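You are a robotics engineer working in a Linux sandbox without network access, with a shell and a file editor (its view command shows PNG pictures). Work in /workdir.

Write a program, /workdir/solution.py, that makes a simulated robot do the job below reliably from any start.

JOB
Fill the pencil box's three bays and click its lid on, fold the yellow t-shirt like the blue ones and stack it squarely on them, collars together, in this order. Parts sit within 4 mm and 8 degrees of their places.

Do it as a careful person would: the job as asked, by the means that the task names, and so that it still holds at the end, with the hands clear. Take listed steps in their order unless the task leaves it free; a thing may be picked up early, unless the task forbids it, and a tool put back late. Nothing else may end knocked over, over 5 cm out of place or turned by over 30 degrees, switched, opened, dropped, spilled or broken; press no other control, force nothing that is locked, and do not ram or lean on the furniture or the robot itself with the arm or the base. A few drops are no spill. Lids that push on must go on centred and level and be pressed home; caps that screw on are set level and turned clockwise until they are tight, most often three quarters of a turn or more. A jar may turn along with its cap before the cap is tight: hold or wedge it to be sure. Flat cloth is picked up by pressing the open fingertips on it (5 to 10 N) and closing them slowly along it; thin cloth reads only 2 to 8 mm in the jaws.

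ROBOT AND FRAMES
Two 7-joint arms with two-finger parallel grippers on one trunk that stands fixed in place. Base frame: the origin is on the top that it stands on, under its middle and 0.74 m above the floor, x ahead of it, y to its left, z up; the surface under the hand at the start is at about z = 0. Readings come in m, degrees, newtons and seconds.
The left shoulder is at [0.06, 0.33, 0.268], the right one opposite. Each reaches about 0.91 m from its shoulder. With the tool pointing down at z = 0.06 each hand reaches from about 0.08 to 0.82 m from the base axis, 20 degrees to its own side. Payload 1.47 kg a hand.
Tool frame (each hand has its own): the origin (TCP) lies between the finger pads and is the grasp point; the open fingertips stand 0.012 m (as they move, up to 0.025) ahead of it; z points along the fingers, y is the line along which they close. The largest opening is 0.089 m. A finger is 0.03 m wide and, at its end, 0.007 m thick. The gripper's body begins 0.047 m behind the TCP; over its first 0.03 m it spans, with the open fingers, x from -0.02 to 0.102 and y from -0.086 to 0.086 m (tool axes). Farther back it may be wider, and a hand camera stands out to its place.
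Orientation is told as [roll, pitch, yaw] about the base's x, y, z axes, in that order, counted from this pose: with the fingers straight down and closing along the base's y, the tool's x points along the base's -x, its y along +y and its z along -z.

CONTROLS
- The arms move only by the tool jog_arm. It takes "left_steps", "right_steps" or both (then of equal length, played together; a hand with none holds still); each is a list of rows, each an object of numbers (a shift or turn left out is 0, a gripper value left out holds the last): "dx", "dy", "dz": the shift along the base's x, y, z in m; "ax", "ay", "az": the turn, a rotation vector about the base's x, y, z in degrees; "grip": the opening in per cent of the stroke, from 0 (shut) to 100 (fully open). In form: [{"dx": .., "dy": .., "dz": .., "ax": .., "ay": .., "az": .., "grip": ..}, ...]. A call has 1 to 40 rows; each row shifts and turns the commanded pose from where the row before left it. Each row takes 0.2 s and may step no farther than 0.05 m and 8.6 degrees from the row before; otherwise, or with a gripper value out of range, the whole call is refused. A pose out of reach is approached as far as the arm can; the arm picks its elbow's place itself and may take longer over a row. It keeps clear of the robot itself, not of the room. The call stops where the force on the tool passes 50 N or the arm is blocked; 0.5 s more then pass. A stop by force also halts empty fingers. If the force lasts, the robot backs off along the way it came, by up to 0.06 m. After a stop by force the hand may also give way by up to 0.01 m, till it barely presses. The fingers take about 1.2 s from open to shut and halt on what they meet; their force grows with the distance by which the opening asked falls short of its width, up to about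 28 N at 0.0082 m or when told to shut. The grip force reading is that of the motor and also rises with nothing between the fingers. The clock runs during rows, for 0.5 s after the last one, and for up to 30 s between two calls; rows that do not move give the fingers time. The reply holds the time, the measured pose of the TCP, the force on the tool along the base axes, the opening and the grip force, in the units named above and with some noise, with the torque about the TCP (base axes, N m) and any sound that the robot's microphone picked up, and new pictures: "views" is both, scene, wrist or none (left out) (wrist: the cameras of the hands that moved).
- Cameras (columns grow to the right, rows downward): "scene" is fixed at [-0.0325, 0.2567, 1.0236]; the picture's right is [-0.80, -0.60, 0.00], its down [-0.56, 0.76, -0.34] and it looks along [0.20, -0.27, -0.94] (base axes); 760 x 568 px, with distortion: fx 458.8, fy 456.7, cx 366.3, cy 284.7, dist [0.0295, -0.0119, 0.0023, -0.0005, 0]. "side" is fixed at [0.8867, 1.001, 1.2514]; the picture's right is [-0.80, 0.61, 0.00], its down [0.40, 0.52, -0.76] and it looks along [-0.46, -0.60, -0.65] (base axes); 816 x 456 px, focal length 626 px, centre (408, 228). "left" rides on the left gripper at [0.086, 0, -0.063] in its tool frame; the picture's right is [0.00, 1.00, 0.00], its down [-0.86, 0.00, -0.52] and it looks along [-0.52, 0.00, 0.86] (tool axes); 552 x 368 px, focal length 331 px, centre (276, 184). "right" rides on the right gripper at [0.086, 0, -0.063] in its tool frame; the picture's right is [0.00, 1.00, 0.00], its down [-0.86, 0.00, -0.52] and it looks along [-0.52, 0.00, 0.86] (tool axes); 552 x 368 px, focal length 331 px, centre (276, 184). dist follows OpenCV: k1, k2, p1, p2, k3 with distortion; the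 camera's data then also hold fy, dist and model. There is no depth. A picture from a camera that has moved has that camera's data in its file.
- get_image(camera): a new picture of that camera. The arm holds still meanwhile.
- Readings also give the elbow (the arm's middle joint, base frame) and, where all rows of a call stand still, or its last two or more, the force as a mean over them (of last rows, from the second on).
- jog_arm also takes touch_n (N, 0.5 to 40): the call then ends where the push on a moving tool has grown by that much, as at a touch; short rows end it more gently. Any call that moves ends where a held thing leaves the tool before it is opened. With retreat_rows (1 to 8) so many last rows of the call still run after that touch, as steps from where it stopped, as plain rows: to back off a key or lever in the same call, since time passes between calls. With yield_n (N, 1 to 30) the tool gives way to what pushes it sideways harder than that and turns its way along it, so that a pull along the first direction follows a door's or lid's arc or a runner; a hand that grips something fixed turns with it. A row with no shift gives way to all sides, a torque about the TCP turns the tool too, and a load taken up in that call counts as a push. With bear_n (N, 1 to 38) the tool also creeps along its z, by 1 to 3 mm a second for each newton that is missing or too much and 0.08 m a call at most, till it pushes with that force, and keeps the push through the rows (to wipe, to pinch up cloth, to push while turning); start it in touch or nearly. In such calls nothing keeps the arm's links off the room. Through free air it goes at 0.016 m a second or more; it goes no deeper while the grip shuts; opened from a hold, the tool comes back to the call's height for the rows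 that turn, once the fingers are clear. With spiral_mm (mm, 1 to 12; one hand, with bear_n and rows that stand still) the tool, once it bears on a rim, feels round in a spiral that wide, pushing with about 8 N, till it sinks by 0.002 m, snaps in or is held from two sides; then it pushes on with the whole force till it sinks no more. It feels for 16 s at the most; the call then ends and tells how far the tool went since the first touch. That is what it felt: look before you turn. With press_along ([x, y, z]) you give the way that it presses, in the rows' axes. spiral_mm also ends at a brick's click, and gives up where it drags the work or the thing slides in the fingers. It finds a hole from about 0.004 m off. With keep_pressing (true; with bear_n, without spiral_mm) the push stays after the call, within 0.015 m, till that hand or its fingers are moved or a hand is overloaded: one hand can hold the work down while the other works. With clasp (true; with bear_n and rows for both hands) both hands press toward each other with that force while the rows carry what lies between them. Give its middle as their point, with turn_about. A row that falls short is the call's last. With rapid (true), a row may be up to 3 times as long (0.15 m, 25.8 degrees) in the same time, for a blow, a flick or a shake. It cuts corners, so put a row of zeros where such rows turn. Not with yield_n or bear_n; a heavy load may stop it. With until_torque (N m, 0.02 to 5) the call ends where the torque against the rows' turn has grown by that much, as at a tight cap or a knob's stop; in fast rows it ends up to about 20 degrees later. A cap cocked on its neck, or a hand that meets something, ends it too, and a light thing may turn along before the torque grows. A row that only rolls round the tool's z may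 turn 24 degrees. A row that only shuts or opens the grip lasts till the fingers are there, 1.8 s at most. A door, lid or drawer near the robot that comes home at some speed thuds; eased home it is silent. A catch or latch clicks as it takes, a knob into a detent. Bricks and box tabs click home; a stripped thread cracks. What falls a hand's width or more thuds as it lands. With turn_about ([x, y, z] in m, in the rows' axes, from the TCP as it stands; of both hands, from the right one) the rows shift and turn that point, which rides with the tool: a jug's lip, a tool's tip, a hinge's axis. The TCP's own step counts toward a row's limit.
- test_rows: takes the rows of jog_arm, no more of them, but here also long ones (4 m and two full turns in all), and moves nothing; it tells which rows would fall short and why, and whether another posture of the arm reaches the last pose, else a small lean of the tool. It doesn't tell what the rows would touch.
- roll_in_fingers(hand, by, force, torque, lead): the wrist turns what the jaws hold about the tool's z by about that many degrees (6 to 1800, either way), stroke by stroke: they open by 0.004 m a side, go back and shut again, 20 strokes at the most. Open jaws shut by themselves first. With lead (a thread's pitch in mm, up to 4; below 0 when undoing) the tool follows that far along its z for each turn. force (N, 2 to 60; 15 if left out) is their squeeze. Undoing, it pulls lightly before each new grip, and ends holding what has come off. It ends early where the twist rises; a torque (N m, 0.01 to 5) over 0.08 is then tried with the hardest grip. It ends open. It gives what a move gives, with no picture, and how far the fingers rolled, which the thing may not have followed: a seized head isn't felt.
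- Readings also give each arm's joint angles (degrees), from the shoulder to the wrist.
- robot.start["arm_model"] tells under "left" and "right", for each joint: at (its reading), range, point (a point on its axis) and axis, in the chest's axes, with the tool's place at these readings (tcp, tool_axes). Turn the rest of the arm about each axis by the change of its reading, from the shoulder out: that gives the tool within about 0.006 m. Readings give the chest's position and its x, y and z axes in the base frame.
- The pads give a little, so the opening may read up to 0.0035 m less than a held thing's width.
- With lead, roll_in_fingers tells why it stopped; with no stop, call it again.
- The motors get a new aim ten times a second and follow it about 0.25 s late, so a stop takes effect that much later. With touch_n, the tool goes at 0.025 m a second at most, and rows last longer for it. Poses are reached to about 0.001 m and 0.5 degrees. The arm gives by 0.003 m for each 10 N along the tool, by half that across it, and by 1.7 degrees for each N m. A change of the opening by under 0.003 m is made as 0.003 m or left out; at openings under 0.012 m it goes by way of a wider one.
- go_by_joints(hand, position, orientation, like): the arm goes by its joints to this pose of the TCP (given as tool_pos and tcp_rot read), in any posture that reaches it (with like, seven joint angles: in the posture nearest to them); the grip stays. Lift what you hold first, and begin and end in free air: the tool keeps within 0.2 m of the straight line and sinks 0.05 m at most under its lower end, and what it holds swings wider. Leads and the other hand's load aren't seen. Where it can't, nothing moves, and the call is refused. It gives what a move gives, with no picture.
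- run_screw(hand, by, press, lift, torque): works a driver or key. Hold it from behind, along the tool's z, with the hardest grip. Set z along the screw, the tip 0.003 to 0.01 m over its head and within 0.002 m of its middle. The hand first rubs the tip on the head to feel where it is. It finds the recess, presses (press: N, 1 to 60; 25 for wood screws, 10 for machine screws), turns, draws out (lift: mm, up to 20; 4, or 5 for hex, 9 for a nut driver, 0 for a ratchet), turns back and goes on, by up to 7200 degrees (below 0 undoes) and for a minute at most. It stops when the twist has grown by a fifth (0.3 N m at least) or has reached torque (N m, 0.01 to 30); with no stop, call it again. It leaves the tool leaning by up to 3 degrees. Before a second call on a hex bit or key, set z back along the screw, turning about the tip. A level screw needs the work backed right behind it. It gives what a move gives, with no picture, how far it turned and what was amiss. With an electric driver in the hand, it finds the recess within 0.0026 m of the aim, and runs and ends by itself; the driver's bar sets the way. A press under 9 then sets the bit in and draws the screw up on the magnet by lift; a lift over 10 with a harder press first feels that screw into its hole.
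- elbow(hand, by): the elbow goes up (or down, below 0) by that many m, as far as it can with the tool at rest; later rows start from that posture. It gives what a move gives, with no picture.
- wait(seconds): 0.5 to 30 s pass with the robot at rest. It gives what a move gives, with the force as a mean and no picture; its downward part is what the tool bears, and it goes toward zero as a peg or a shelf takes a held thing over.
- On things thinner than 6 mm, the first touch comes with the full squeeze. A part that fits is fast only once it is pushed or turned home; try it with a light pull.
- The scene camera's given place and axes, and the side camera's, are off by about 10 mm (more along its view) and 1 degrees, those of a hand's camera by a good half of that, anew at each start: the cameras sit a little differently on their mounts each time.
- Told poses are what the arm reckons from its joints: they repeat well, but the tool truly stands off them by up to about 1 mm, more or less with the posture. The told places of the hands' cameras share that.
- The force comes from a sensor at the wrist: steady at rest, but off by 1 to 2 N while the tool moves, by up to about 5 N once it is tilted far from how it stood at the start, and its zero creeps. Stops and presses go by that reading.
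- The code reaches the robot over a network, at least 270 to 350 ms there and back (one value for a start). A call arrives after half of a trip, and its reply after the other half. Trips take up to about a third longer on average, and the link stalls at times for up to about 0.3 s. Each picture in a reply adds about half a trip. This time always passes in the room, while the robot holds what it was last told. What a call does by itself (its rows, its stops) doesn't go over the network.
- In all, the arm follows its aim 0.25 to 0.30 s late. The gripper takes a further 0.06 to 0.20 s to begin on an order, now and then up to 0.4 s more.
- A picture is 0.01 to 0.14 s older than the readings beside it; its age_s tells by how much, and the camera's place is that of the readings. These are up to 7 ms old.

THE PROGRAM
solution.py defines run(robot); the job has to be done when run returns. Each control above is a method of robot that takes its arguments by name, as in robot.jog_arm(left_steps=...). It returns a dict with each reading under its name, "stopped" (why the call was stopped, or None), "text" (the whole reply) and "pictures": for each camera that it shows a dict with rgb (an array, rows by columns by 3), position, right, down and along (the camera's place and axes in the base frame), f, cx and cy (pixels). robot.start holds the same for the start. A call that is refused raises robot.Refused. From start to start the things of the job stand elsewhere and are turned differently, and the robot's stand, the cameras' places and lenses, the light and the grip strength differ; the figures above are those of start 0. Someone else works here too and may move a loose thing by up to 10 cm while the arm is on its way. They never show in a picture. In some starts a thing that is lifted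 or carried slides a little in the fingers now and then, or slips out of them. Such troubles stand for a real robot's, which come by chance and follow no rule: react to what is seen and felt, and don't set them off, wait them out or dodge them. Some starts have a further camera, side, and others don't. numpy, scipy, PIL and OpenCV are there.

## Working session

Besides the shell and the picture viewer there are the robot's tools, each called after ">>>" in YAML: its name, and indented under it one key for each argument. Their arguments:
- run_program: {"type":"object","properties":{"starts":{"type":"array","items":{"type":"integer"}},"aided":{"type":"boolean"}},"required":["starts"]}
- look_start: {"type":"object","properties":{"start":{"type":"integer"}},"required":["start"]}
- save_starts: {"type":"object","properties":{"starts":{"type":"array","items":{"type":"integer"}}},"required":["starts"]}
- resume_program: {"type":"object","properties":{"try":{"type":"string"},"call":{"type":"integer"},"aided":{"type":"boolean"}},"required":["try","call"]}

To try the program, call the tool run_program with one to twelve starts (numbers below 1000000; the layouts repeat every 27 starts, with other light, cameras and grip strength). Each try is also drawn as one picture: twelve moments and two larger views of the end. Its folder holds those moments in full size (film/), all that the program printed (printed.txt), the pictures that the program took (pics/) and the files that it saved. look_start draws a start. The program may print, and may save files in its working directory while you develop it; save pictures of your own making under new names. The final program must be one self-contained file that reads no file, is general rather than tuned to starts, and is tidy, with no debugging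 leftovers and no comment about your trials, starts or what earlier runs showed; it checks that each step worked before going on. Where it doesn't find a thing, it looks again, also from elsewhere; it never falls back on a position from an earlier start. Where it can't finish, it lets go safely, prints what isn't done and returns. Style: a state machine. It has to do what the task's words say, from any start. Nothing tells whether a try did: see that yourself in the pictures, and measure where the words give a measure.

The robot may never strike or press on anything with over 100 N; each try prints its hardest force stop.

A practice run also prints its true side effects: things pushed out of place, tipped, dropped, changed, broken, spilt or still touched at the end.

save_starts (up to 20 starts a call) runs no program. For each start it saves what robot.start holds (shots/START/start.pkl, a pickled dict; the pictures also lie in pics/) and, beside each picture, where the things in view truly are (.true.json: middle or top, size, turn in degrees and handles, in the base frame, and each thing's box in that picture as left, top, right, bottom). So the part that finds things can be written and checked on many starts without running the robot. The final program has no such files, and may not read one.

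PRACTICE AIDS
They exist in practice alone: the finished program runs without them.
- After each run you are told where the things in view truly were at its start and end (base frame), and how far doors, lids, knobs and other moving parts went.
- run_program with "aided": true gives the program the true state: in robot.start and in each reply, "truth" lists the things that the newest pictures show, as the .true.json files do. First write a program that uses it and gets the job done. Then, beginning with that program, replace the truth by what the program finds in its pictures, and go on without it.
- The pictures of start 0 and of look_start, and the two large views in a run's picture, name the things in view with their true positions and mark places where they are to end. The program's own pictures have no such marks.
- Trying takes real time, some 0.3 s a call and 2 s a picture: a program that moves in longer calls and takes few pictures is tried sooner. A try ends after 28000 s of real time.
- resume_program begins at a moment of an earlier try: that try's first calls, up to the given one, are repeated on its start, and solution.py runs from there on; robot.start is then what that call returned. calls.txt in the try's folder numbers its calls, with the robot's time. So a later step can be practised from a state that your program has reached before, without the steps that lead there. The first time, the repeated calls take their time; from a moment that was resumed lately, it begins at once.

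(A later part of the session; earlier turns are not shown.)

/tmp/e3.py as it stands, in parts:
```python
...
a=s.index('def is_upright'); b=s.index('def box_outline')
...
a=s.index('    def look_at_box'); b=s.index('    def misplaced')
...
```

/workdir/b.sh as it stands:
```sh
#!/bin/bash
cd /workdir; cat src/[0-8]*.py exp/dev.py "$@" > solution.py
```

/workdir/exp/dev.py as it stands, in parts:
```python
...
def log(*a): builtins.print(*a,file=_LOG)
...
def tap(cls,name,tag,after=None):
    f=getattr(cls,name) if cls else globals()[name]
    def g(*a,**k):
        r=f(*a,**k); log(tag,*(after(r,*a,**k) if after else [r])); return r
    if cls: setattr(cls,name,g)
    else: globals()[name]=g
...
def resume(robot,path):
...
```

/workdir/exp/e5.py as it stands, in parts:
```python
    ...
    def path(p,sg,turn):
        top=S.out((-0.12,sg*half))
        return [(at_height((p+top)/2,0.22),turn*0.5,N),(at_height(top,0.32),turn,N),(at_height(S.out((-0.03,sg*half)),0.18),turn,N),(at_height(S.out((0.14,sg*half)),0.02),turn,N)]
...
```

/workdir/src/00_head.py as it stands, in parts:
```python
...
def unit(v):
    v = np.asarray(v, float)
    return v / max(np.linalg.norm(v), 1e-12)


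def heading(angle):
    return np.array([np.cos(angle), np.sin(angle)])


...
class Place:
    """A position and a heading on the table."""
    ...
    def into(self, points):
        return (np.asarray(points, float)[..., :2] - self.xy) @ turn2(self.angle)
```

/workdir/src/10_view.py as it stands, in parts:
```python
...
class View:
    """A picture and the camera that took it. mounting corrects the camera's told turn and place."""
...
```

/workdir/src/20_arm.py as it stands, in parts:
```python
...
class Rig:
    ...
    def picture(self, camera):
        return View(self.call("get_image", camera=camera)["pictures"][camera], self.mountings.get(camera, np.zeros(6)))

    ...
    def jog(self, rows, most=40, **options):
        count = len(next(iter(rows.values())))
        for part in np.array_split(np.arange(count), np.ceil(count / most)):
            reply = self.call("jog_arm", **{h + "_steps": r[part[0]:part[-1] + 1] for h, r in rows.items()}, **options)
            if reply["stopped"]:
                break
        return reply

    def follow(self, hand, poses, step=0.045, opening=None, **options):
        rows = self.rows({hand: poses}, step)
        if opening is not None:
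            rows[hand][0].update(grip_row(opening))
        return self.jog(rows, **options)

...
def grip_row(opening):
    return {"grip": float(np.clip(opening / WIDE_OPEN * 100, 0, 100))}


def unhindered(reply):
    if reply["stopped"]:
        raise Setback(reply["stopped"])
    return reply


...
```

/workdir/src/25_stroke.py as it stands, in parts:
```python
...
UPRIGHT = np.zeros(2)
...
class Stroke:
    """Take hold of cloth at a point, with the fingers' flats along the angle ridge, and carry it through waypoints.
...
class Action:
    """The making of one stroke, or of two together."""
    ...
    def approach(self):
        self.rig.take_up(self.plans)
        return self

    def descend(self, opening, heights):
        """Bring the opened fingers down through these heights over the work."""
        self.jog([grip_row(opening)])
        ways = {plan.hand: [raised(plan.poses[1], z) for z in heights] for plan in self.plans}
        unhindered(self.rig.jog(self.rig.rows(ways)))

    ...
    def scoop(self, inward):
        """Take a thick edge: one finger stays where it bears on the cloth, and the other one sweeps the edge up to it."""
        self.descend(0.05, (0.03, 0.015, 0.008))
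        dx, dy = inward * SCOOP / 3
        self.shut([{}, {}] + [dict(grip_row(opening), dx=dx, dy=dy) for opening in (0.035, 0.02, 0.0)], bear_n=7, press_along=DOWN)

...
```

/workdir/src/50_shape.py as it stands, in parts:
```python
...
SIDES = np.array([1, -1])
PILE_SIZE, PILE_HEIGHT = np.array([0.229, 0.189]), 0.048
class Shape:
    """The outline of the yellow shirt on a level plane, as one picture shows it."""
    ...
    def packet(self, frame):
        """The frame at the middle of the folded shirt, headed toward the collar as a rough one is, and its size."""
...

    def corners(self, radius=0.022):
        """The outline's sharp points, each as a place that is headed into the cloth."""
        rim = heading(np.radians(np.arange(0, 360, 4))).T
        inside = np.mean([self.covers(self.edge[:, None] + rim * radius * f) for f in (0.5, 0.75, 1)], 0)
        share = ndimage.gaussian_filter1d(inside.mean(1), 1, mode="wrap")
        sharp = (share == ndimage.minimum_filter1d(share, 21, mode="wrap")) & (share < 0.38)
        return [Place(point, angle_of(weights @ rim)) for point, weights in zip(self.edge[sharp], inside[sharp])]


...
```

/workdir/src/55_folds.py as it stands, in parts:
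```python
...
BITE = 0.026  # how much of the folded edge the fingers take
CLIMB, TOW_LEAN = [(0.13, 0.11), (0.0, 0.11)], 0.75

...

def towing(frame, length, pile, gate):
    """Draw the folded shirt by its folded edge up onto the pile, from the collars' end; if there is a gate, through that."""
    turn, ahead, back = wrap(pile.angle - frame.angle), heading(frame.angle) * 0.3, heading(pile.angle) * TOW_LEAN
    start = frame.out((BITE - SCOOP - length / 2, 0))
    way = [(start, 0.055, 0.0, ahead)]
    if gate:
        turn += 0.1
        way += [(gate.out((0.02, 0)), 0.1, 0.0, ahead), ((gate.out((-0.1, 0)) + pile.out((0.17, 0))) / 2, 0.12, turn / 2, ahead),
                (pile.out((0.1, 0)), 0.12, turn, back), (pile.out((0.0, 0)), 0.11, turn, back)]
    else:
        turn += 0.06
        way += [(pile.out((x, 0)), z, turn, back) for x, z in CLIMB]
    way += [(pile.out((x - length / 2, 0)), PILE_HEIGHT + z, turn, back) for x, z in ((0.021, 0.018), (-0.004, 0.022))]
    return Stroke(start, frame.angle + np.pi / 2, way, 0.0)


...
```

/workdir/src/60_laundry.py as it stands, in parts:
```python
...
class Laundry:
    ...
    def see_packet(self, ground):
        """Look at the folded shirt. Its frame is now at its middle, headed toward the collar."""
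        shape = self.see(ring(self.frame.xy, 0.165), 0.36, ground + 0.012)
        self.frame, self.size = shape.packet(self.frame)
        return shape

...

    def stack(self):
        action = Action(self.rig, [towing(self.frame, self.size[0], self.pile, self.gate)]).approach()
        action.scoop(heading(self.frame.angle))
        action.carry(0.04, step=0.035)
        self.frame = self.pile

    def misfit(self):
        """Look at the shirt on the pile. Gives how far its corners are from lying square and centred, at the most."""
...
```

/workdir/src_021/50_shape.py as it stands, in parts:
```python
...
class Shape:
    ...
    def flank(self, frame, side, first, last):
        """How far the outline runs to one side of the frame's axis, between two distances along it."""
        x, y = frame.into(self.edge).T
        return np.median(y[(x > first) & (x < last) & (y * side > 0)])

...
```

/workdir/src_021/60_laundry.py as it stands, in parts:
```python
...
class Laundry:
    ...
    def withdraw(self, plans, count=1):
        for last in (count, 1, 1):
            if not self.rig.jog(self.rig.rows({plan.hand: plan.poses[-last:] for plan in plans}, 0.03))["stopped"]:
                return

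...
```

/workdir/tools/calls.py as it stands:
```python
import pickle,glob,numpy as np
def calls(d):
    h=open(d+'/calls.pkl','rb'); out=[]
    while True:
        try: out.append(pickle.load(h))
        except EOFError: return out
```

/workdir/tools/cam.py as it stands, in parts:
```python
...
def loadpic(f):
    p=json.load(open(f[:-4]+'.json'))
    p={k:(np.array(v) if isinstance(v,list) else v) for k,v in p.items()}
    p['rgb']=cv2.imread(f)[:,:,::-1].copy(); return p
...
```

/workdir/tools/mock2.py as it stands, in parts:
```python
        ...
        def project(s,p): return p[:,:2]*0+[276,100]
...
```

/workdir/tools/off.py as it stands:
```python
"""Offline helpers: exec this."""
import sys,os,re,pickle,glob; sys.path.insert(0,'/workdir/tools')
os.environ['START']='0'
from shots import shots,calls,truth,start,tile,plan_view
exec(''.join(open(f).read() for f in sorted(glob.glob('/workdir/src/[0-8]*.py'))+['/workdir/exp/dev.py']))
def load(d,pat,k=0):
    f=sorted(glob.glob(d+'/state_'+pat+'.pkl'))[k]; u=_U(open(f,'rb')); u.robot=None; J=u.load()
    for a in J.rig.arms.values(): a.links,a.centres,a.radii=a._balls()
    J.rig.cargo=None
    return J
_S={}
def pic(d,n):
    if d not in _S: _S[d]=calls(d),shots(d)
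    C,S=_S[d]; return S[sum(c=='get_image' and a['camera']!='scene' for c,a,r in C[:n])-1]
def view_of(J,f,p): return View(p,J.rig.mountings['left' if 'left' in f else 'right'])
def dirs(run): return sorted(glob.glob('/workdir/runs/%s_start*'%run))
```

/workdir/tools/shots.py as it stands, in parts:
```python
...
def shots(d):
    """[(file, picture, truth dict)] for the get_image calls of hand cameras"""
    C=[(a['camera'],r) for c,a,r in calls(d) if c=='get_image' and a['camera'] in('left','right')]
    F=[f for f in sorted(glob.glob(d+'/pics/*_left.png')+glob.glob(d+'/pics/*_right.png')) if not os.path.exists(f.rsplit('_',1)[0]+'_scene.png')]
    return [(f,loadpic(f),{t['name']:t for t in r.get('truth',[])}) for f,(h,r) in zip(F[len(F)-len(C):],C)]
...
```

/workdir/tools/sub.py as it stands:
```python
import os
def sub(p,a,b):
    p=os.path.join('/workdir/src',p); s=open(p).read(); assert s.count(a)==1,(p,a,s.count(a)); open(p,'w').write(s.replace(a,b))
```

```bash
cd /workdir && L=$(ls -d runs/024_start* | sed 's/runs.//; s/start//' | tr '\n' ' '); for s in $L 032_{1080,1087,1098,1102,1103}; do echo -n "$s "; f=runs/${s/_/_start}/log.txt; awk '/STATE fold_sides 1/{f=1} /STATE fold_half 1/{f=0} f' $f | grep PLANS | tail -1 | sed 's/.*), (/(/' | tr '\n' ' '; grep ONPILE $f | head -1; echo; done | grep .; rm -f view/a.png; python3 tools/stage2.py view/a.png 200 8 HALF:0:0.24:0.008,PACKET:0:0.15:0.012 $L 032_{1080,1087,1098,1102,1103} 2>&1 | tail -3
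```

```text
024_18 ('r', 8.4, 32, [23, 23, 23, 46, 17, 0])] ONPILE 0.001 (-0.000, 0.001, 0.3) [0.215 0.192]
024_19 ('r', 8.1, 32, [23, 29, 33, 41, 33, 33])] ONPILE 0.011 (0.002, 0.006, 2.8) [0.219 0.184]
024_20 
024_24 ('r', 8.5, 32, [23, 29, 35, 46, 17, 0])] ONPILE 0.003 (0.002, 0.002, -0.3) [0.221 0.188]
024_25 ('r', 8.6, 32, [36, 41, 41, 32, 32, 32])] ONPILE 0.002 (-0.001, 0.001, 0.7) [0.222 0.201]
024_57 ('r', 8.6, 32, [23, 23, 23, 47, 18, 0])] ONPILE 0.003 (-0.000, 0.003, -0.3) [0.218 0.184]
024_62 ('r', 9.4, 32, [23, 23, 23, 46, 17, 0])] ONPILE 0.008 (-0.000, 0.004, 1.8) [0.214 0.19 ]
024_64 ('r', 6.2, 31, [23, 29, 34, 32, 32, 32])] ONPILE 0.014 (0.005, -0.005, -4.7) [0.221 0.189]
024_65 ('r', 7.5, 32, [23, 23, 23, 46, 32, 32])] ONPILE 0.007 (0.004, -0.003, -1.6) [0.225 0.182]
024_66 
024_67 ('r', 0.2, 0, [0, 9, 22, 36, 36, 36])] ONPILE 0.016 (0.009, -0.006, -3.9) [0.21  0.194]
024_70 ('r', 8.7, 32, [23, 23, 38, 32, 32, 0])] ONPILE 0.003 (0.000, -0.001, -0.8) [0.223 0.186]
032_1080 ('r', 7.6, 32, [23, 29, 37, 37, 33, 33])] ONPILE 0.005 (0.002, 0.002, 1.5) [0.218 0.177]
032_1087 ('r', 9.3, 32, [24, 29, 35, 33, 18, 18])] ONPILE 0.008 (-0.002, 0.003, 2.5) [0.219 0.184]
032_1098 ('r', 8.7, 32, [23, 23, 23, 46, 17, 0])] ONPILE 0.007 (0.001, -0.004, -1.6) [0.22  0.183]
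032_1102 ('r', 8.3, 32, [23, 23, 23, 46, 17, 0])] ONPILE 0.016 (0.001, 0.008, 4.0) [0.223 0.177]
032_1103 ('r', 8.6, 32, [23, 23, 23, 46, 17, 17])] ONPILE 0.004 (0.002, 0.002, 1.3) [0.22  0.179]
```

View /workdir/view/a.png

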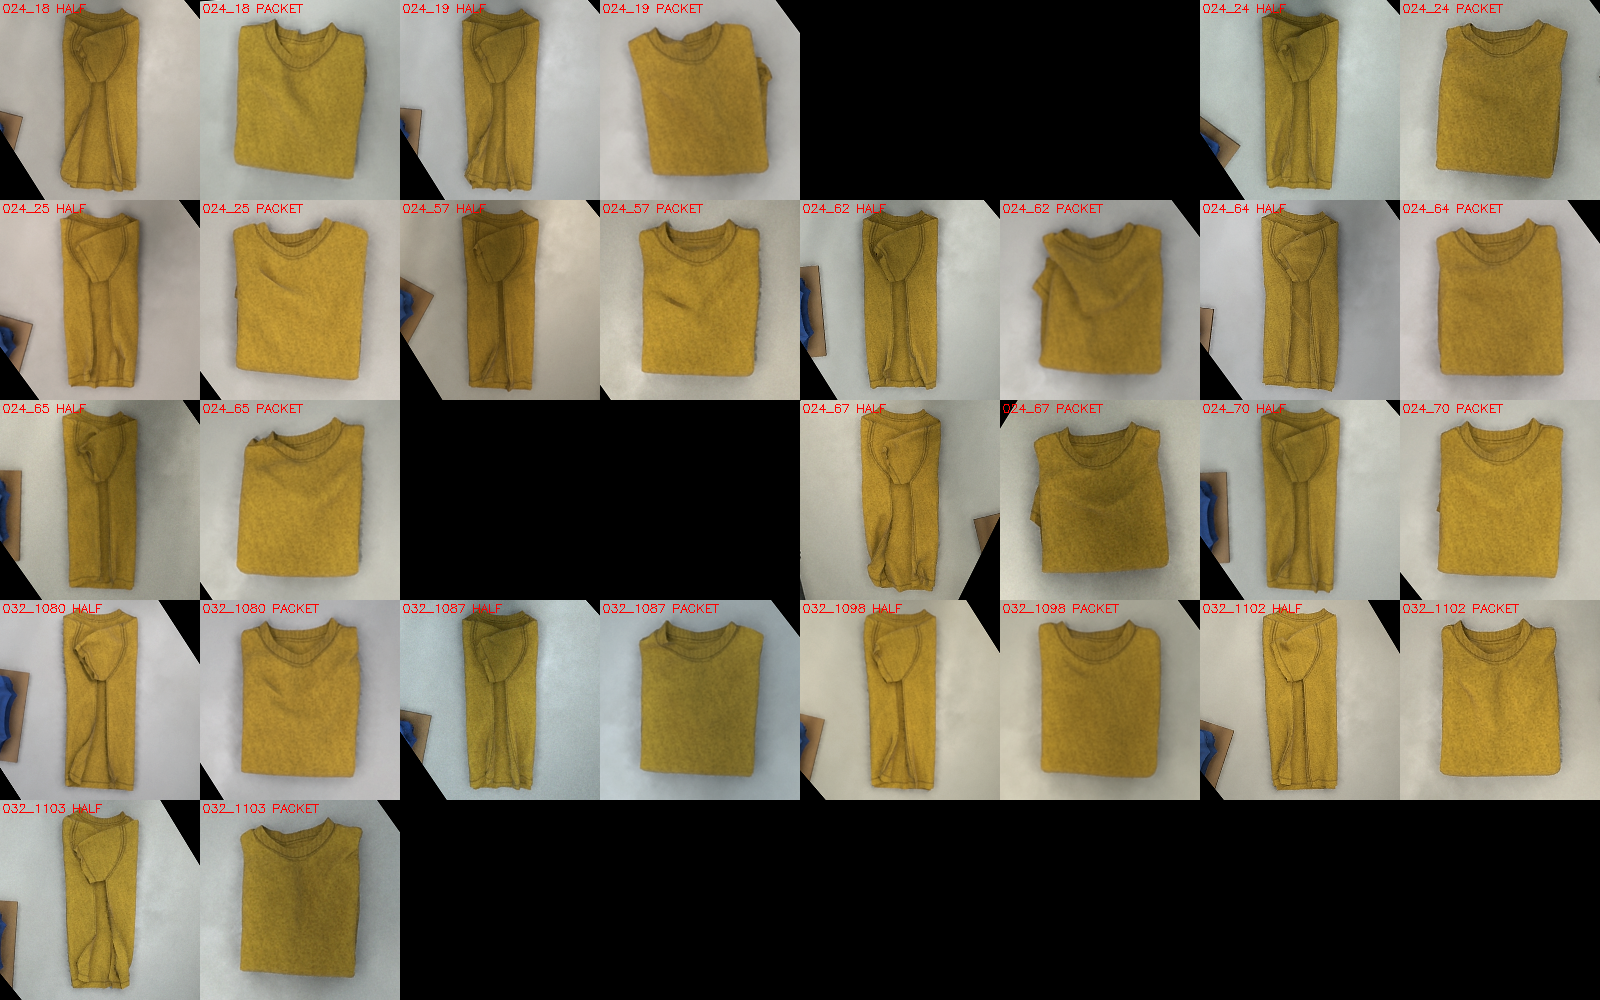

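```bash
cd /workdir && cat > /tmp/e.py <<'E'
import sys; sys.path.insert(0,'/workdir/tools')
from sub import sub
sub('50_shape.py','''    def corners(self''','''    def stray(self, frame):
        """The point that sticks out farthest from a flank of the folded shirt, in its frame, and by how much."""
        edge, found = frame.into(self.edge), []
        for side in SIDES:
            x, y = edge[(np.abs(edge[:, 0] + 0.008) < 0.078) & (edge[:, 1] * side > 0)].T
            inner = x < np.inf
            for _ in range(4):
                out = (y - np.polyval(np.polyfit(x[inner], y[inner], 1), x)) * side
                inner = out <= np.percentile(out, 60)
            found.append((np.array([x, y])[:, np.argmax(out)], out.max()))
        return max(found, key=lambda pair: pair[1])

    def corners(self''')
E
python3 /tmp/e.py; cat > /tmp/s.py <<'E'
exec(open('/workdir/tools/off.py').read())
for d in dirs('024')+dirs('032'):
    S=shots(d); C=calls(d); hand=[a['camera'] in('left','right') for c,a,r in C if c=='get_image']; n=-1;g=0; out=[]
    for l in open(d+'/log.txt'):
        if 'get_image real' in l: n+=hand[g]; g+=1
        elif l.startswith('STATE'): w=l.split(); st='%03d_%s'%(int(w[4]),w[1])
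        elif l.startswith('PACKET'):
            f,p,T=S[n]; J=load(d,st); v=view_of(J,f,p); sh=Shape(v,J.laundry.frame.xy,0.06 if 'square' in st else 0.012); fr,size=sh.packet(J.laundry.frame); pt,by=sh.stray(fr); out.append('%.0f@(%.0f,%.0f)'%(by*1000,*pt*1000))
    print(os.path.basename(d),*out[:4])
E
python3 /tmp/s.py
```

```text
PACKET (-0.430, 0.215, 138.2) [0.219 0.19 ] 0.962 True
PACKET (-0.489, 0.338, -140.9) [0.215 0.19 ] 0.964 True
PACKET (-0.262, 0.532, -138.7) [0.215 0.192] 0.957 True
024_start18 4@(-85,90) 4@(-78,90) 3@(13,-96)
PACKET (-0.443, 0.210, 147.5) [0.222 0.196] 0.908 True
PACKET (-0.469, 0.294, -130.1) [0.221 0.196] 0.908 True
PACKET (-0.277, 0.519, -128.2) [0.219 0.184] 0.928 True
024_start19 16@(29,-103) 15@(32,-103) 9@(54,-97)
024_start20
PACKET (-0.440, 0.208, 138.4) [0.225 0.181] 0.966 True
PACKET (-0.560, 0.405, -162.1) [0.227 0.182] 0.967 True
PACKET (-0.278, 0.492, -163.3) [0.221 0.188] 0.945 True
024_start24 3@(4,93) 3@(25,-90) 10@(69,-99)
PACKET (-0.452, 0.219, 140.4) [0.23  0.194] 0.946 True
PACKET (-0.521, 0.333, -143.5) [0.228 0.195] 0.944 True
PACKET (-0.286, 0.517, -142.0) [0.222 0.201] 0.914 True
024_start25 3@(1,98) 4@(1,99) 4@(-86,88)
PACKET (-0.429, 0.215, 142.2) [0.224 0.174] 0.968 True
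PACKET (-0.462, 0.315, -153.3) [0.226 0.177] 0.958 True
PACKET (-0.196, 0.454, -153.3) [0.218 0.184] 0.921 True
024_start57 3@(70,90) 3@(69,92) 3@(1,-89)
PACKET (-0.426, 0.219, 142.7) [0.219 0.184] 0.942 True
PACKET (-0.357, 0.205, -121.8) [0.219 0.186] 0.939 True
PACKET (-0.207, 0.463, -118.7) [0.214 0.19 ] 0.936 True
024_start62 17@(19,104) 18@(17,106) 17@(16,104)
PACKET (-0.433, 0.238, 144.0) [0.223 0.185] 0.965 True
PACKET (-0.464, 0.329, -133.0) [0.223 0.187] 0.965 True
PACKET (-0.275, 0.548, -136.4) [0.221 0.189] 0.964 True
024_start64 2@(66,94) 3@(-58,95) 4@(13,97)
PACKET (-0.429, 0.215, 142.2) [0.23 0.18] 0.935 True
PACKET (-0.381, 0.228, -127.5) [0.229 0.181] 0.942 True
PACKET (-0.209, 0.471, -128.4) [0.225 0.182] 0.956 True
024_start65 2@(14,-88) 2@(23,-89) 3@(-25,-88)
024_start66
PACKET (0.455, 0.078, 36.0) [0.212 0.194] 0.956 True
PACKET (0.264, -0.099, 11.8) [0.214 0.195] 0.957 True
PACKET (-0.264, -0.147, -52.2) [0.21  0.194] 0.945 True
024_start67 15@(-18,106) 14@(-16,106) 15@(-14,105)
PACKET (-0.416, 0.215, 140.3) [0.227 0.181] 0.979 True
PACKET (-0.389, 0.207, -127.4) [0.226 0.183] 0.975 True
PACKET (-0.216, 0.451, -125.6) [0.223 0.186] 0.959 True
024_start70 5@(-16,95) 5@(-18,95) 8@(-14,98)
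PACKET (-0.415, 0.220, 145.2) [0.227 0.174] 0.971 True
PACKET (-0.404, 0.239, -132.6) [0.226 0.176] 0.965 True
PACKET (-0.209, 0.467, -129.2) [0.218 0.177] 0.938 True
032_start1080 4@(20,-88) 5@(-81,85) 6@(-86,-80)
PACKET (-0.420, 0.218, 142.9) [0.228 0.171] 0.963 True
PACKET (-0.464, 0.322, -153.3) [0.227 0.172] 0.966 True
PACKET (-0.198, 0.458, -154.0) [0.221 0.177] 0.928 True
032_start1083 6@(68,89) 4@(65,89) 5@(69,94)
PACKET (-0.428, 0.224, 146.6) [0.219 0.184] 0.982 True
PACKET (-0.480, 0.333, -146.8) [0.219 0.185] 0.980 True
PACKET (-0.237, 0.503, -149.9) [0.22  0.194] 0.947 True
032_start1086 7@(-17,98) 8@(-21,98) 9@(-18,101)
PACKET (-0.422, 0.220, 139.7) [0.222 0.175] 0.970 True
PACKET (-0.492, 0.311, -138.2) [0.222 0.178] 0.967 True
PACKET (-0.273, 0.511, -133.2) [0.219 0.184] 0.945 True
032_start1087 3@(70,92) 2@(21,-88) 5@(-76,-82)
PACKET (0.457, 0.082, 34.2) [0.229 0.186] 0.955 True
PACKET (0.265, -0.099, 10.8) [0.228 0.188] 0.958 True
PACKET (-0.243, -0.137, -32.1) [0.221 0.189] 0.937 True
032_start1092 15@(-4,103) 14@(-3,103) 17@(6,105)
PACKET (0.454, 0.082, 37.4) [0.22  0.186] 0.974 True
PACKET (0.263, -0.098, 11.8) [0.22  0.187] 0.976 True
PACKET (-0.260, -0.147, -55.3) [0.22  0.195] 0.920 True
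PACKET (-0.267, -0.135, -48.4) [0.214 0.199] 0.928 True
032_start1093 12@(45,101) 11@(49,102) 9@(1,102) 10@(0,104)
PACKET (0.469, 0.073, 36.6) [0.229 0.195] 0.967 True
PACKET (0.263, -0.100, 10.5) [0.227 0.196] 0.965 True
PACKET (-0.266, -0.127, -45.5) [0.22  0.195] 0.954 True
PACKET (-0.256, -0.108, -34.0) [0.218 0.2  ] 0.954 True
032_start1097 3@(69,100) 7@(68,102) 6@(-85,-93) 4@(2,102)
PACKET (-0.429, 0.227, 141.2) [0.225 0.18 ] 0.964 True
PACKET (-0.486, 0.340, -139.7) [0.222 0.18 ] 0.960 True
PACKET (-0.265, 0.536, -140.6) [0.22  0.183] 0.943 True
032_start1098 2@(67,92) 3@(-84,86) 4@(-80,83)
032_start1101
PACKET (-0.410, 0.229, 146.4) [0.226 0.176] 0.973 True
PACKET (-0.515, 0.348, -142.1) [0.228 0.176] 0.979 True
PACKET (-0.277, 0.523, -138.3) [0.223 0.177] 0.968 True
032_start1102 2@(8,-88) 2@(-73,90) 7@(68,-92)
PACKET (-0.431, 0.225, 141.1) [0.226 0.175] 0.966 True
PACKET (-0.441, 0.290, -129.2) [0.225 0.176] 0.967 True
PACKET (-0.261, 0.524, -126.7) [0.22  0.179] 0.946 True
032_start1103 3@(-7,-87) 3@(-3,-88) 4@(59,-91)
PACKET (0.461, 0.090, 32.0) [0.224 0.191] 0.980 True
PACKET (0.261, -0.098, 11.3) [0.222 0.192] 0.978 True
PACKET (-0.196, -0.076, -50.0) [0.218 0.192] 0.958 True
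PACKET (-0.197, -0.077, -49.8) [0.217 0.191] 0.961 True
PACKET (-0.197, -0.078, -49.3) [0.214 0.19 ] 0.970 True
PACKET (-0.197, -0.078, -49.3) [0.214 0.191] 0.970 True
PACKET (-0.197, -0.078, -49.3) [0.214 0.19 ] 0.970 True
032_start1106 2@(2,-96) 2@(61,99) 11@(61,-97) 10@(55,-97)
```

```bash
cd /workdir && cat > /tmp/e.py <<'E'
import sys; sys.path.insert(0,'/workdir/tools')
from sub import sub
sub('55_folds.py','''def towing(''','''def tucking(frame, point, excess):
    """Push in, with the flat of the shut fingers, a point that sticks out of the folded shirt's flank."""
    outward = np.array([0, np.sign(point[1])])
    start, end = frame.out([point + outward * 0.018, point - outward * (excess + 0.003)])
    return Stroke(start, frame.angle, [(spot, 0.003, 0.0, UPRIGHT) for spot in (start, end, start)], 0.15, height=0.02)


def towing(''')
sub('60_laundry.py','''    def stack(self):''','''    def tuck(self, point, excess):
        action = Action(self.rig, [tucking(self.frame, point, excess)]).approach()
        action.descend(0.0, [0.012])
        unhindered(action.follow(range(3, action.last + 1), 0.015))

    def stack(self):''')
p='/workdir/exp/dev.py'; s=open(p).read()
s+="tap(Shape,'stray','STRAY',lambda r,*a:['%.4f'%r[1],r[0]])\n"
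open(p,'w').write(s)
E
python3 /tmp/e.py; cat > exp/r68.py <<'E'
def run(robot):
    job=resume(robot,'/workdir/runs/032_start1092/state_288_stack.pkl'); L=job.laundry
    L.tuck(np.array([-0.003,0.103]),0.014)
    L.see_packet(0.0).stray(L.frame)
    action=Action(L.rig,[towing(L.frame,L.size[0],L.pile,L.gate)]).approach()
    action.scoop(heading(L.frame.angle))
    for k in range(3,action.last-1):
        action.follow([k],0.035); L.rig.picture('scene')
    action.jog([grip_row(0.04)]); action.withdraw(action.last-1); L.frame=L.pile; L.misfit()
E
./b.sh exp/r68.py; sed -n 287,290p runs/032_start1092/calls.txt; grep "#288" runs/032_start1092/log.txt
```

```text
287 567.2 s jog_arm
288 567.6 s get_image
289 570.9 s go_by_joints
290 572.6 s jog_arm
  #288 get_image real 1.3 (2632) t=None 
```

>>> resume_program:
  try: "032_start1092"
  call: 288

```text
start 1092: the program ran to its end; ended at 614 s after 28 calls; force stops 0; side effects: none; picture: runs/034_start1092/film.png
truly, at the start (base frame, m): pencil box middle [0.257, 0.474, 0.007], turned -124.0 degrees; flat highlighter middle [0.314, 0.384, 0.014], turned -140.0 degrees; small glue stick middle [0.373, 0.369, 0.016], turned -140.0 degrees; school eraser middle [0.117, 0.459, 0.008], turned -4.0 degrees; pencil box lid middle [0.385, 0.3, 0.019], turned -140.0 degrees; yellow t-shirt middle [0.143, 0.033, 0.032], its own corners (two of the hem, then the upper outer ends) [[0.103, 0.102, 0.001], [0.143, 0.041, 0.001], [0.079, -0.056, 0.001], [0.186, 0.118, 0.001]], the middle of its top edge [0.162, -0.052, 0.005], 20% lying open; school things board middle [0.353, 0.338, 0.006], turned -140.0 degrees
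truly, at the end (base frame, m): pencil box middle [0.257, 0.475, 0.007], turned -123.0 degrees; flat highlighter middle [0.268, 0.468, 0.012], turned -123.0 degrees; small glue stick middle [0.259, 0.502, 0.014], turned -123.0 degrees; school eraser middle [0.226, 0.448, 0.012], turned 57.0 degrees; pencil box lid middle [0.257, 0.475, 0.017], turned -123.0 degrees; yellow t-shirt middle [-0.249, -0.131, 0.062], its own corners (two of the hem, then the upper outer ends) [[-0.177, -0.155, 0.06], [-0.227, -0.192, 0.06], [-0.195, -0.135, 0.06], [-0.183, -0.065, 0.046]], the middle of its top edge [-0.16, -0.199, 0.049], 27% lying open; school things board middle [0.353, 0.338, 0.006], turned -140.0 degrees; folded t-shirt middle [-0.24, -0.136, 0.037], turned -117.0 degrees; folded t-shirt middle [-0.225, -0.136, 0.016], turned -120.0 degrees; shirt board middle [-0.232, -0.135, 0.003], turned -118.0 degrees
```

```bash
cd /workdir; cut -c1-130 runs/034_start1092/log.txt | grep -v "get_image\|go_by"; ls runs/034_start1092/pics | grep png | tail -12 | tr '\n' ' '; cat > tools/seq.py <<'E'
"""seq.py out run start size cols [files...] : plan views of the last pictures round the shirt"""
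exec(open('/workdir/tools/off.py').read())
from shots import loadpic
out,run,s,size,cols,n=sys.argv[1:7]; size=int(size); cols=int(cols); d='/workdir/runs/%s_start%s'%(run,s); ims=[]
for f in sorted(glob.glob(d+'/pics/*.png'))[-int(n):]:
    im=cv2.imread(f); p=loadpic(f); v=View(p,np.zeros(6))
    if 'scene' in f: c=v.project(np.array([[-0.03,-0.12,0.0]]))[0]; k=size/300
    else: c=(276,184); k=size/340
    im=cv2.warpAffine(im,np.array([[k,0,size/2-k*c[0]],[0,k,size/2-k*c[1]]]),(size,size),flags=cv2.INTER_CUBIC); ims.append(np.clip(im*(200/np.percentile(im,90)),0,255).astype(np.uint8))
ims+=[ims[0]*0]*(-len(ims)%cols)
cv2.imwrite(out,np.vstack([np.hstack(ims[i:i+cols]) for i in range(0,len(ims),cols)]))
E
rm -f view/a.png; python3 tools/seq.py view/a.png 034 1092 360 4 8
```

```text
PLANS [('r', 0.0, 0, [0, 0, 0, 0])]
  #2 jog_arm real 3.8 (2308) t=572.9  ('r', [0.2397, 0.019, 0.1137], [-0.2, -0.1, 0.3], 0.0)
  #3 jog_arm real 2.1 (2310) t=574.2  ('r', [0.2385, 0.0193, 0.0563], [-0.1, 0.2, 0.6], 0.0)
  #4 jog_arm real 28.6 (2339) t=577.7  ('r', [0.2394, 0.019, 0.1019], [-0.1, 0.1, 0.4], 0.0)
  #6 jog_arm real 3.1 (2346) t=582.0  ('r', [0.2226, -0.0687, 0.3185], [0.0, 0.1, 0.3], 0.0889)
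PACKET (0.265, -0.102, 9.9) [0.227 0.181] 0.978 True
STRAY 0.0053 [-0.01   0.094]
PLANS [('r', 1.6, 0, [12, 12, 17, 7, 45, 45, 45, 30])]
  #9 jog_arm real 2.5 (2356) t=587.7  ('r', [0.1605, -0.128, 0.0965], [0.1, 0.3, 0.4], 0.05)
  #10 jog_arm real 11.8 (2368) t=589.2  ('r', [0.1607, -0.1271, 0.0341], [0.0, 0.1, 1.0], 0.05)
  #11 jog_arm real 33.0 (2401) t=591.0  ('r', [0.1802, -0.1238, 0.0317], [-0.9, -0.2, 3.7], 0.0059)
  #12 jog_arm real 24.9 (2426) t=592.3  ('r', [0.1599, -0.1279, 0.0802], [0.0, 0.4, 0.5], 0.0056)
  #14 jog_arm real 35.6 (2469) t=594.6  ('r', [0.0545, -0.1422, 0.1238], [0.0, 0.2, -0.1], 0.0056)
  #16 jog_arm real 42.0 (2518) t=597.0  ('r', [-0.082, -0.1891, 0.1447], [0.0, 0.2, -0.1], 0.0056)
  #18 jog_arm real 44.6 (2570) t=599.6  ('r', [-0.1713, -0.1768, 0.1396], [0.2, 0.2, 0.0], 0.0053)
  #20 jog_arm real 39.7 (2619) t=601.6  ('r', [-0.2613, -0.1327, 0.1305], [0.5, 0.0, 0.0], 0.0053)
  #22 jog_arm real 39.4 (2666) t=603.6  ('r', [-0.3435, -0.0914, 0.0858], [0.3, 0.2, 0.3], 0.0053)
  #24 jog_arm real 32.5 (2708) t=605.8  ('r', [-0.3435, -0.0916, 0.0858], [-0.2, 0.3, 0.5], 0.0403)
  #25 jog_arm real 9.7 (2718) t=607.9  ('r', [-0.3689, -0.0695, 0.1654], [-0.3, 0.1, 0.4], 0.0403)
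  #27 jog_arm real 2.2 (2724) t=612.9  ('r', [-0.2906, -0.1326, 0.3669], [0.0, 0.1, 0.4], 0.0889)
PACKET (-0.243, -0.138, -32.5) [0.221 0.188] 0.943 True
ONPILE 0.017 (0.002, -0.005, -6.0) [0.221 0.188]
335_right.png 343_right.png 349_scene.png 351_scene.png 353_scene.png 355_scene.png 357_scene.png 359_scene.png 364_right.png 
```

View /workdir/view/a.png

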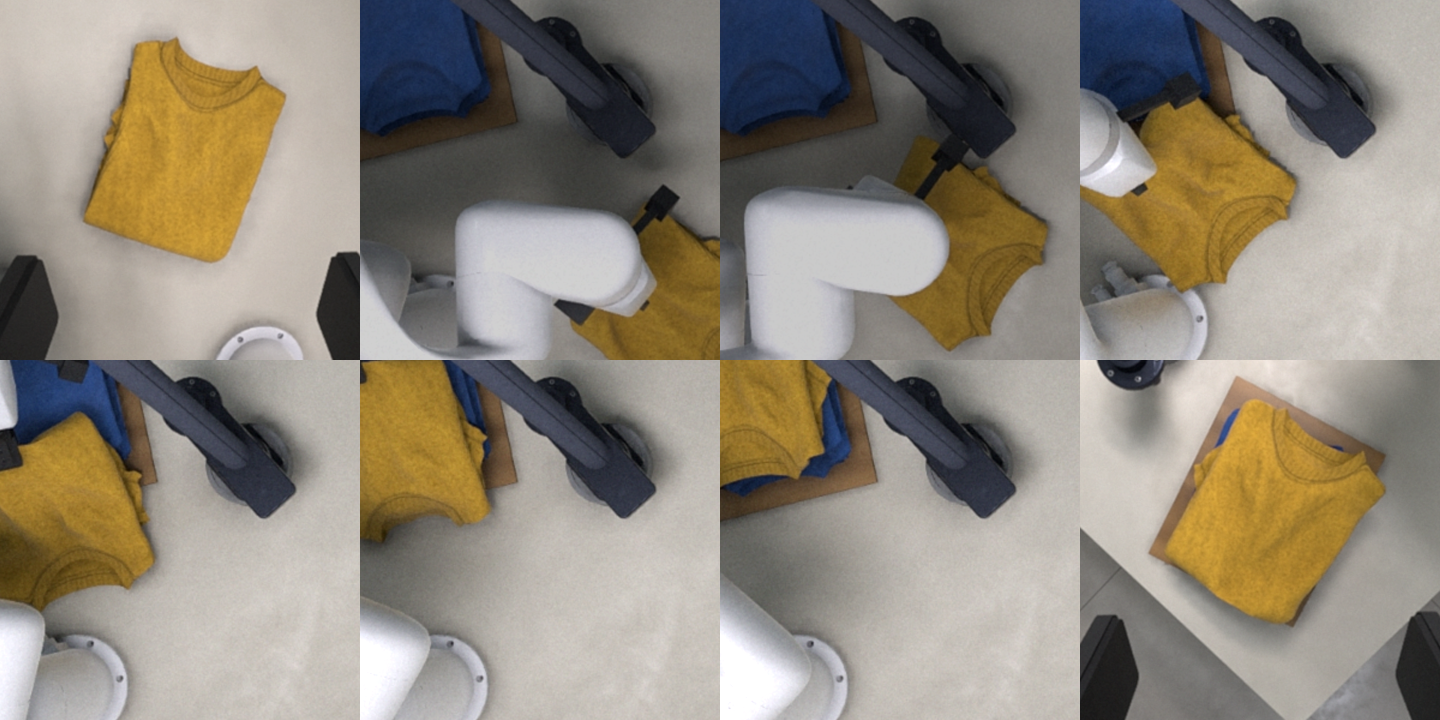

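```bash
cd /workdir && cat > /tmp/e.py <<'E'
import sys; sys.path.insert(0,'/workdir/tools')
from sub import sub
sub('55_folds.py','''def tucking(frame, point, excess):''','''def tucking(frame, point, excess, ground):''')
sub('55_folds.py','''    start, end = frame.out([point + outward * 0.018, point - outward * (excess + 0.003)])
    return Stroke(start, frame.angle, [(spot, 0.003, 0.0, UPRIGHT) for spot in (start, end, start)], 0.15, height=0.02)
''','''    start, end = frame.out([point + outward * 0.018, point - outward * (excess + TUCK[0])])
    way = [(spot, ground + TUCK[1], 0.0, unit(end - start) * TUCK[2]) for spot in (start, end, start)]
    return Stroke(start, frame.angle, way, 0.15, height=ground + 0.02)
''')
sub('55_folds.py','CLIMB, TOW_LEAN =','TUCK, BIAS = [0.003, 0.003, 0.0], [0.1]\nCLIMB, TOW_LEAN =')
sub('55_folds.py','turn += 0.1\n','turn += BIAS[0]\n')
sub('60_laundry.py','tuck(self, point, excess)','tuck(self, point, excess, ground)')
sub('60_laundry.py','tucking(self.frame, point, excess)','tucking(self.frame, point, excess, ground)')
E
python3 /tmp/e.py; cat > exp/r68.py <<'E'
def run(robot):
    job=resume(robot,'/workdir/runs/032_start1092/state_288_stack.pkl'); L=job.laundry
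    TUCK[:]=0.014,0.006,0.55; BIAS[0]=0.26
    L.tuck(np.array([-0.003,0.103]),0.014,0.0)
    L.see_packet(0.0).stray(L.frame)
    L.stack()
    for t in ((0.003,0.003,0.0),(0.008,0.003,0.0)):
        TUCK[:]=t
        L.misfit(); p,e=L.see_packet(PILE_HEIGHT).stray(L.frame)
        if e<0.007: return
        L.tuck(p,e,PILE_HEIGHT)
    L.misfit(); L.see_packet(PILE_HEIGHT).stray(L.frame)
E
./b.sh exp/r68.py
```

```text
(no output)
```

>>> resume_program:
  try: "032_start1092"
  call: 288

```text
start 1092: the program ran to its end; ended at 648 s after 41 calls; force stops 0; side effects: none; picture: runs/035_start1092/film.png
truly, at the start (base frame, m): pencil box middle [0.257, 0.474, 0.007], turned -124.0 degrees; flat highlighter middle [0.314, 0.384, 0.014], turned -140.0 degrees; small glue stick middle [0.373, 0.369, 0.016], turned -140.0 degrees; school eraser middle [0.117, 0.459, 0.008], turned -4.0 degrees; pencil box lid middle [0.385, 0.3, 0.019], turned -140.0 degrees; yellow t-shirt middle [0.143, 0.033, 0.032], its own corners (two of the hem, then the upper outer ends) [[0.103, 0.102, 0.001], [0.143, 0.041, 0.001], [0.079, -0.056, 0.001], [0.186, 0.118, 0.001]], the middle of its top edge [0.162, -0.052, 0.005], 20% lying open; school things board middle [0.353, 0.338, 0.006], turned -140.0 degrees
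truly, at the end (base frame, m): pencil box middle [0.257, 0.475, 0.007], turned -123.0 degrees; pencil box lid middle [0.257, 0.475, 0.017], turned -123.0 degrees; yellow t-shirt middle [-0.249, -0.127, 0.062], its own corners (two of the hem, then the upper outer ends) [[-0.174, -0.149, 0.059], [-0.225, -0.187, 0.064], [-0.195, -0.128, 0.06], [-0.19, -0.062, 0.047]], the middle of its top edge [-0.153, -0.187, 0.049], 27% lying open; school things board middle [0.353, 0.338, 0.006], turned -140.0 degrees; folded t-shirt middle [-0.239, -0.137, 0.037], turned -117.0 degrees; folded t-shirt middle [-0.225, -0.136, 0.016], turned -120.0 degrees; shirt board middle [-0.232, -0.135, 0.003], turned -118.0 degrees
```

```bash
cd /workdir; grep -v "^  #" runs/035_start1092/log.txt | cut -c1-130; rm -f view/a.png; python3 tools/seq.py view/a.png 035 1092 360 4 $(grep -c get_image runs/035_start1092/log.txt)
```

```text
PLANS [('r', 0.2, 0, [0, 15, 23, 23])]
PACKET (0.265, -0.108, 9.0) [0.228 0.181] 0.975 True
STRAY 0.0066 [0.007 0.095]
PLANS [('r', 1.8, 0, [12, 20, 17, 19, 47, 47, 47, 33])]
PACKET (-0.241, -0.134, -30.9) [0.222 0.189] 0.941 True
ONPILE 0.010 (0.002, -0.000, -4.4) [0.222 0.189]
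PACKET (-0.241, -0.134, -31.2) [0.222 0.189] 0.942 True
STRAY 0.0124 [0.005 0.102]
PLANS [('r', 2.5, 0, [23, 32, 27, 32])]
PACKET (-0.241, -0.134, -31.2) [0.222 0.186] 0.950 True
ONPILE 0.011 (0.002, -0.001, -4.7) [0.222 0.186]
PACKET (-0.242, -0.134, -31.2) [0.222 0.186] 0.949 True
STRAY 0.0081 [0.001 0.097]
PLANS [('r', 1.2, 0, [23, 29, 23, 32])]
PACKET (-0.242, -0.135, -31.3) [0.222 0.185] 0.951 True
ONPILE 0.012 (0.001, -0.002, -4.8) [0.222 0.185]
PACKET (-0.242, -0.135, -31.8) [0.222 0.185] 0.948 True
STRAY 0.0067 [0.001 0.095]
```

View /workdir/view/a.png

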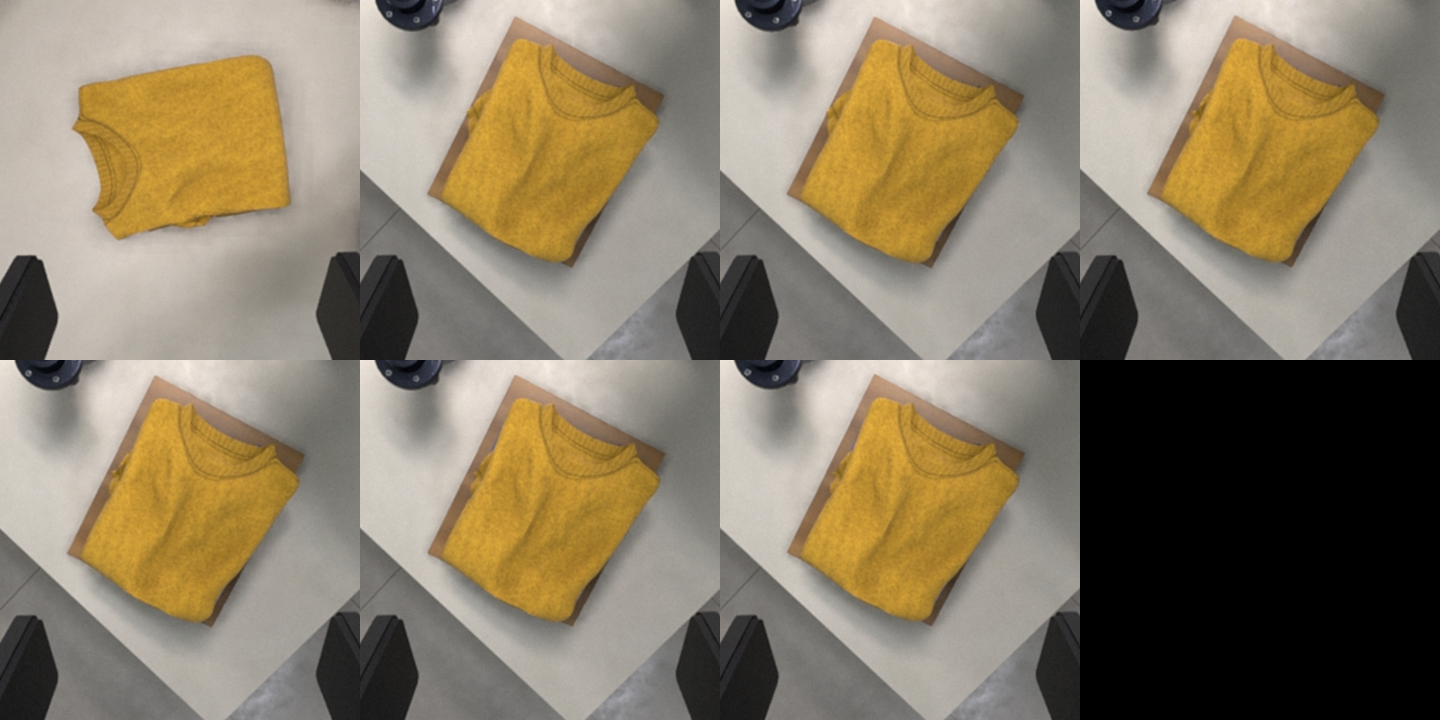

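```bash
cd /workdir && cat > /tmp/e.py <<'E'
import sys; sys.path.insert(0,'/workdir/tools')
from sub import sub
sub('55_folds.py','''    start, end = frame.out([point + outward * 0.018, point - outward * (excess + TUCK[0])])
    way = [(spot, ground + TUCK[1], 0.0, unit(end - start) * TUCK[2]) for spot in (start, end, start)]
''','''    start, end = frame.out([point + outward * 0.018, point - outward * (excess + 0.006)])
    way = [(spot, ground + 0.003, 0.0, UPRIGHT) for spot in (start, end, start)]
''')
sub('55_folds.py','TUCK, BIAS = [0.003, 0.003, 0.0], [0.1]\nCLIMB, TOW_LEAN = [(0.13, 0.11), (0.0, 0.11)], 0.75\n','BIAS = [0.15, 0.13]\n')
sub('55_folds.py','heading(pile.angle) * TOW_LEAN','heading(pile.angle) * 0.75')
sub('55_folds.py','''        turn += BIAS[0]
        way += [(gate.out((0.02, 0)), 0.1, 0.0, ahead), ((gate.out((-0.1, 0)) + pile.out((0.17, 0))) / 2, 0.12, turn / 2, ahead),
                (pile.out((0.1, 0)), 0.12, turn, back), (pile.out((0.0, 0)), 0.11, turn, back)]
''','''        turn, ramp = turn + BIAS[0], Place(pile.out((-0.09, 0)), pile.angle + BIAS[1])
        way += [(gate.out((0.02, 0)), 0.1, 0.0, ahead), ((gate.out((-0.1, 0)) + ramp.out((0.26, 0))) / 2, 0.12, turn / 2, ahead),
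                (ramp.out((0.19, 0)), 0.12, turn, back), (ramp.out((0.09, 0)), 0.11, turn, back)]
''')
sub('55_folds.py','way += [(pile.out((x, 0)), z, turn, back) for x, z in CLIMB]','way += [(pile.out((x, 0)), 0.11, turn, back) for x in (0.13, 0.0)]')
E
python3 /tmp/e.py; cat > exp/r68.py <<'E'
def run(robot):
    job=resume(robot,'/workdir/runs/032_start1092/state_288_stack.pkl'); L=job.laundry
    L.stack()
    for t in range(2):
        L.misfit(); p,e=L.see_packet(PILE_HEIGHT).stray(L.frame)
        if e<0.007: return
        L.tuck(p,e,PILE_HEIGHT)
    L.see_packet(PILE_HEIGHT).stray(L.frame)
E
./b.sh exp/r68.py
```

```text
(no output)
```

>>> resume_program:
  try: "032_start1092"
  call: 288

```text
start 1092: the program ran to its end; ended at 613 s after 24 calls; force stops 0; side effects: none; picture: runs/036_start1092/film.png
truly, at the start (base frame, m): pencil box middle [0.257, 0.474, 0.007], turned -124.0 degrees; flat highlighter middle [0.314, 0.384, 0.014], turned -140.0 degrees; small glue stick middle [0.373, 0.369, 0.016], turned -140.0 degrees; school eraser middle [0.117, 0.459, 0.008], turned -4.0 degrees; pencil box lid middle [0.385, 0.3, 0.019], turned -140.0 degrees; yellow t-shirt middle [0.143, 0.033, 0.032], its own corners (two of the hem, then the upper outer ends) [[0.103, 0.102, 0.001], [0.143, 0.041, 0.001], [0.079, -0.056, 0.001], [0.186, 0.118, 0.001]], the middle of its top edge [0.162, -0.052, 0.005], 20% lying open; school things board middle [0.353, 0.338, 0.006], turned -140.0 degrees
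truly, at the end (base frame, m): pencil box middle [0.257, 0.475, 0.007], turned -123.0 degrees; pencil box lid middle [0.257, 0.475, 0.017], turned -123.0 degrees; yellow t-shirt middle [-0.245, -0.124, 0.062], its own corners (two of the hem, then the upper outer ends) [[-0.17, -0.14, 0.06], [-0.218, -0.184, 0.059], [-0.19, -0.122, 0.06], [-0.189, -0.052, 0.053]], the middle of its top edge [-0.148, -0.182, 0.049], 27% lying open; school things board middle [0.353, 0.338, 0.006], turned -140.0 degrees; folded t-shirt middle [-0.239, -0.137, 0.037], turned -117.0 degrees; folded t-shirt middle [-0.225, -0.136, 0.016], turned -120.0 degrees; shirt board middle [-0.232, -0.135, 0.003], turned -118.0 degrees
```

```bash
cd /workdir; grep -v "^  #" runs/036_start1092/log.txt | cut -c1-130; rm -f view/a.png; python3 tools/seq.py view/a.png 036 1092 360 4 4
```

```text
PLANS [('r', 2.1, 0, [12, 12, 17, 17, 32, 46, 46, 31])]
PACKET (-0.238, -0.131, -28.4) [0.223 0.192] 0.938 True
ONPILE 0.007 (0.003, 0.003, -1.9) [0.223 0.192]
PACKET (-0.239, -0.131, -28.5) [0.223 0.192] 0.938 True
STRAY 0.0163 [-0.003  0.106]
PLANS [('r', 1.3, 0, [23, 23, 23, 32])]
PACKET (-0.239, -0.133, -28.5) [0.224 0.186] 0.957 True
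ONPILE 0.006 (0.003, 0.002, -2.0) [0.224 0.186]
PACKET (-0.239, -0.133, -28.5) [0.223 0.186] 0.955 True
STRAY 0.0057 [0.001 0.096]
```

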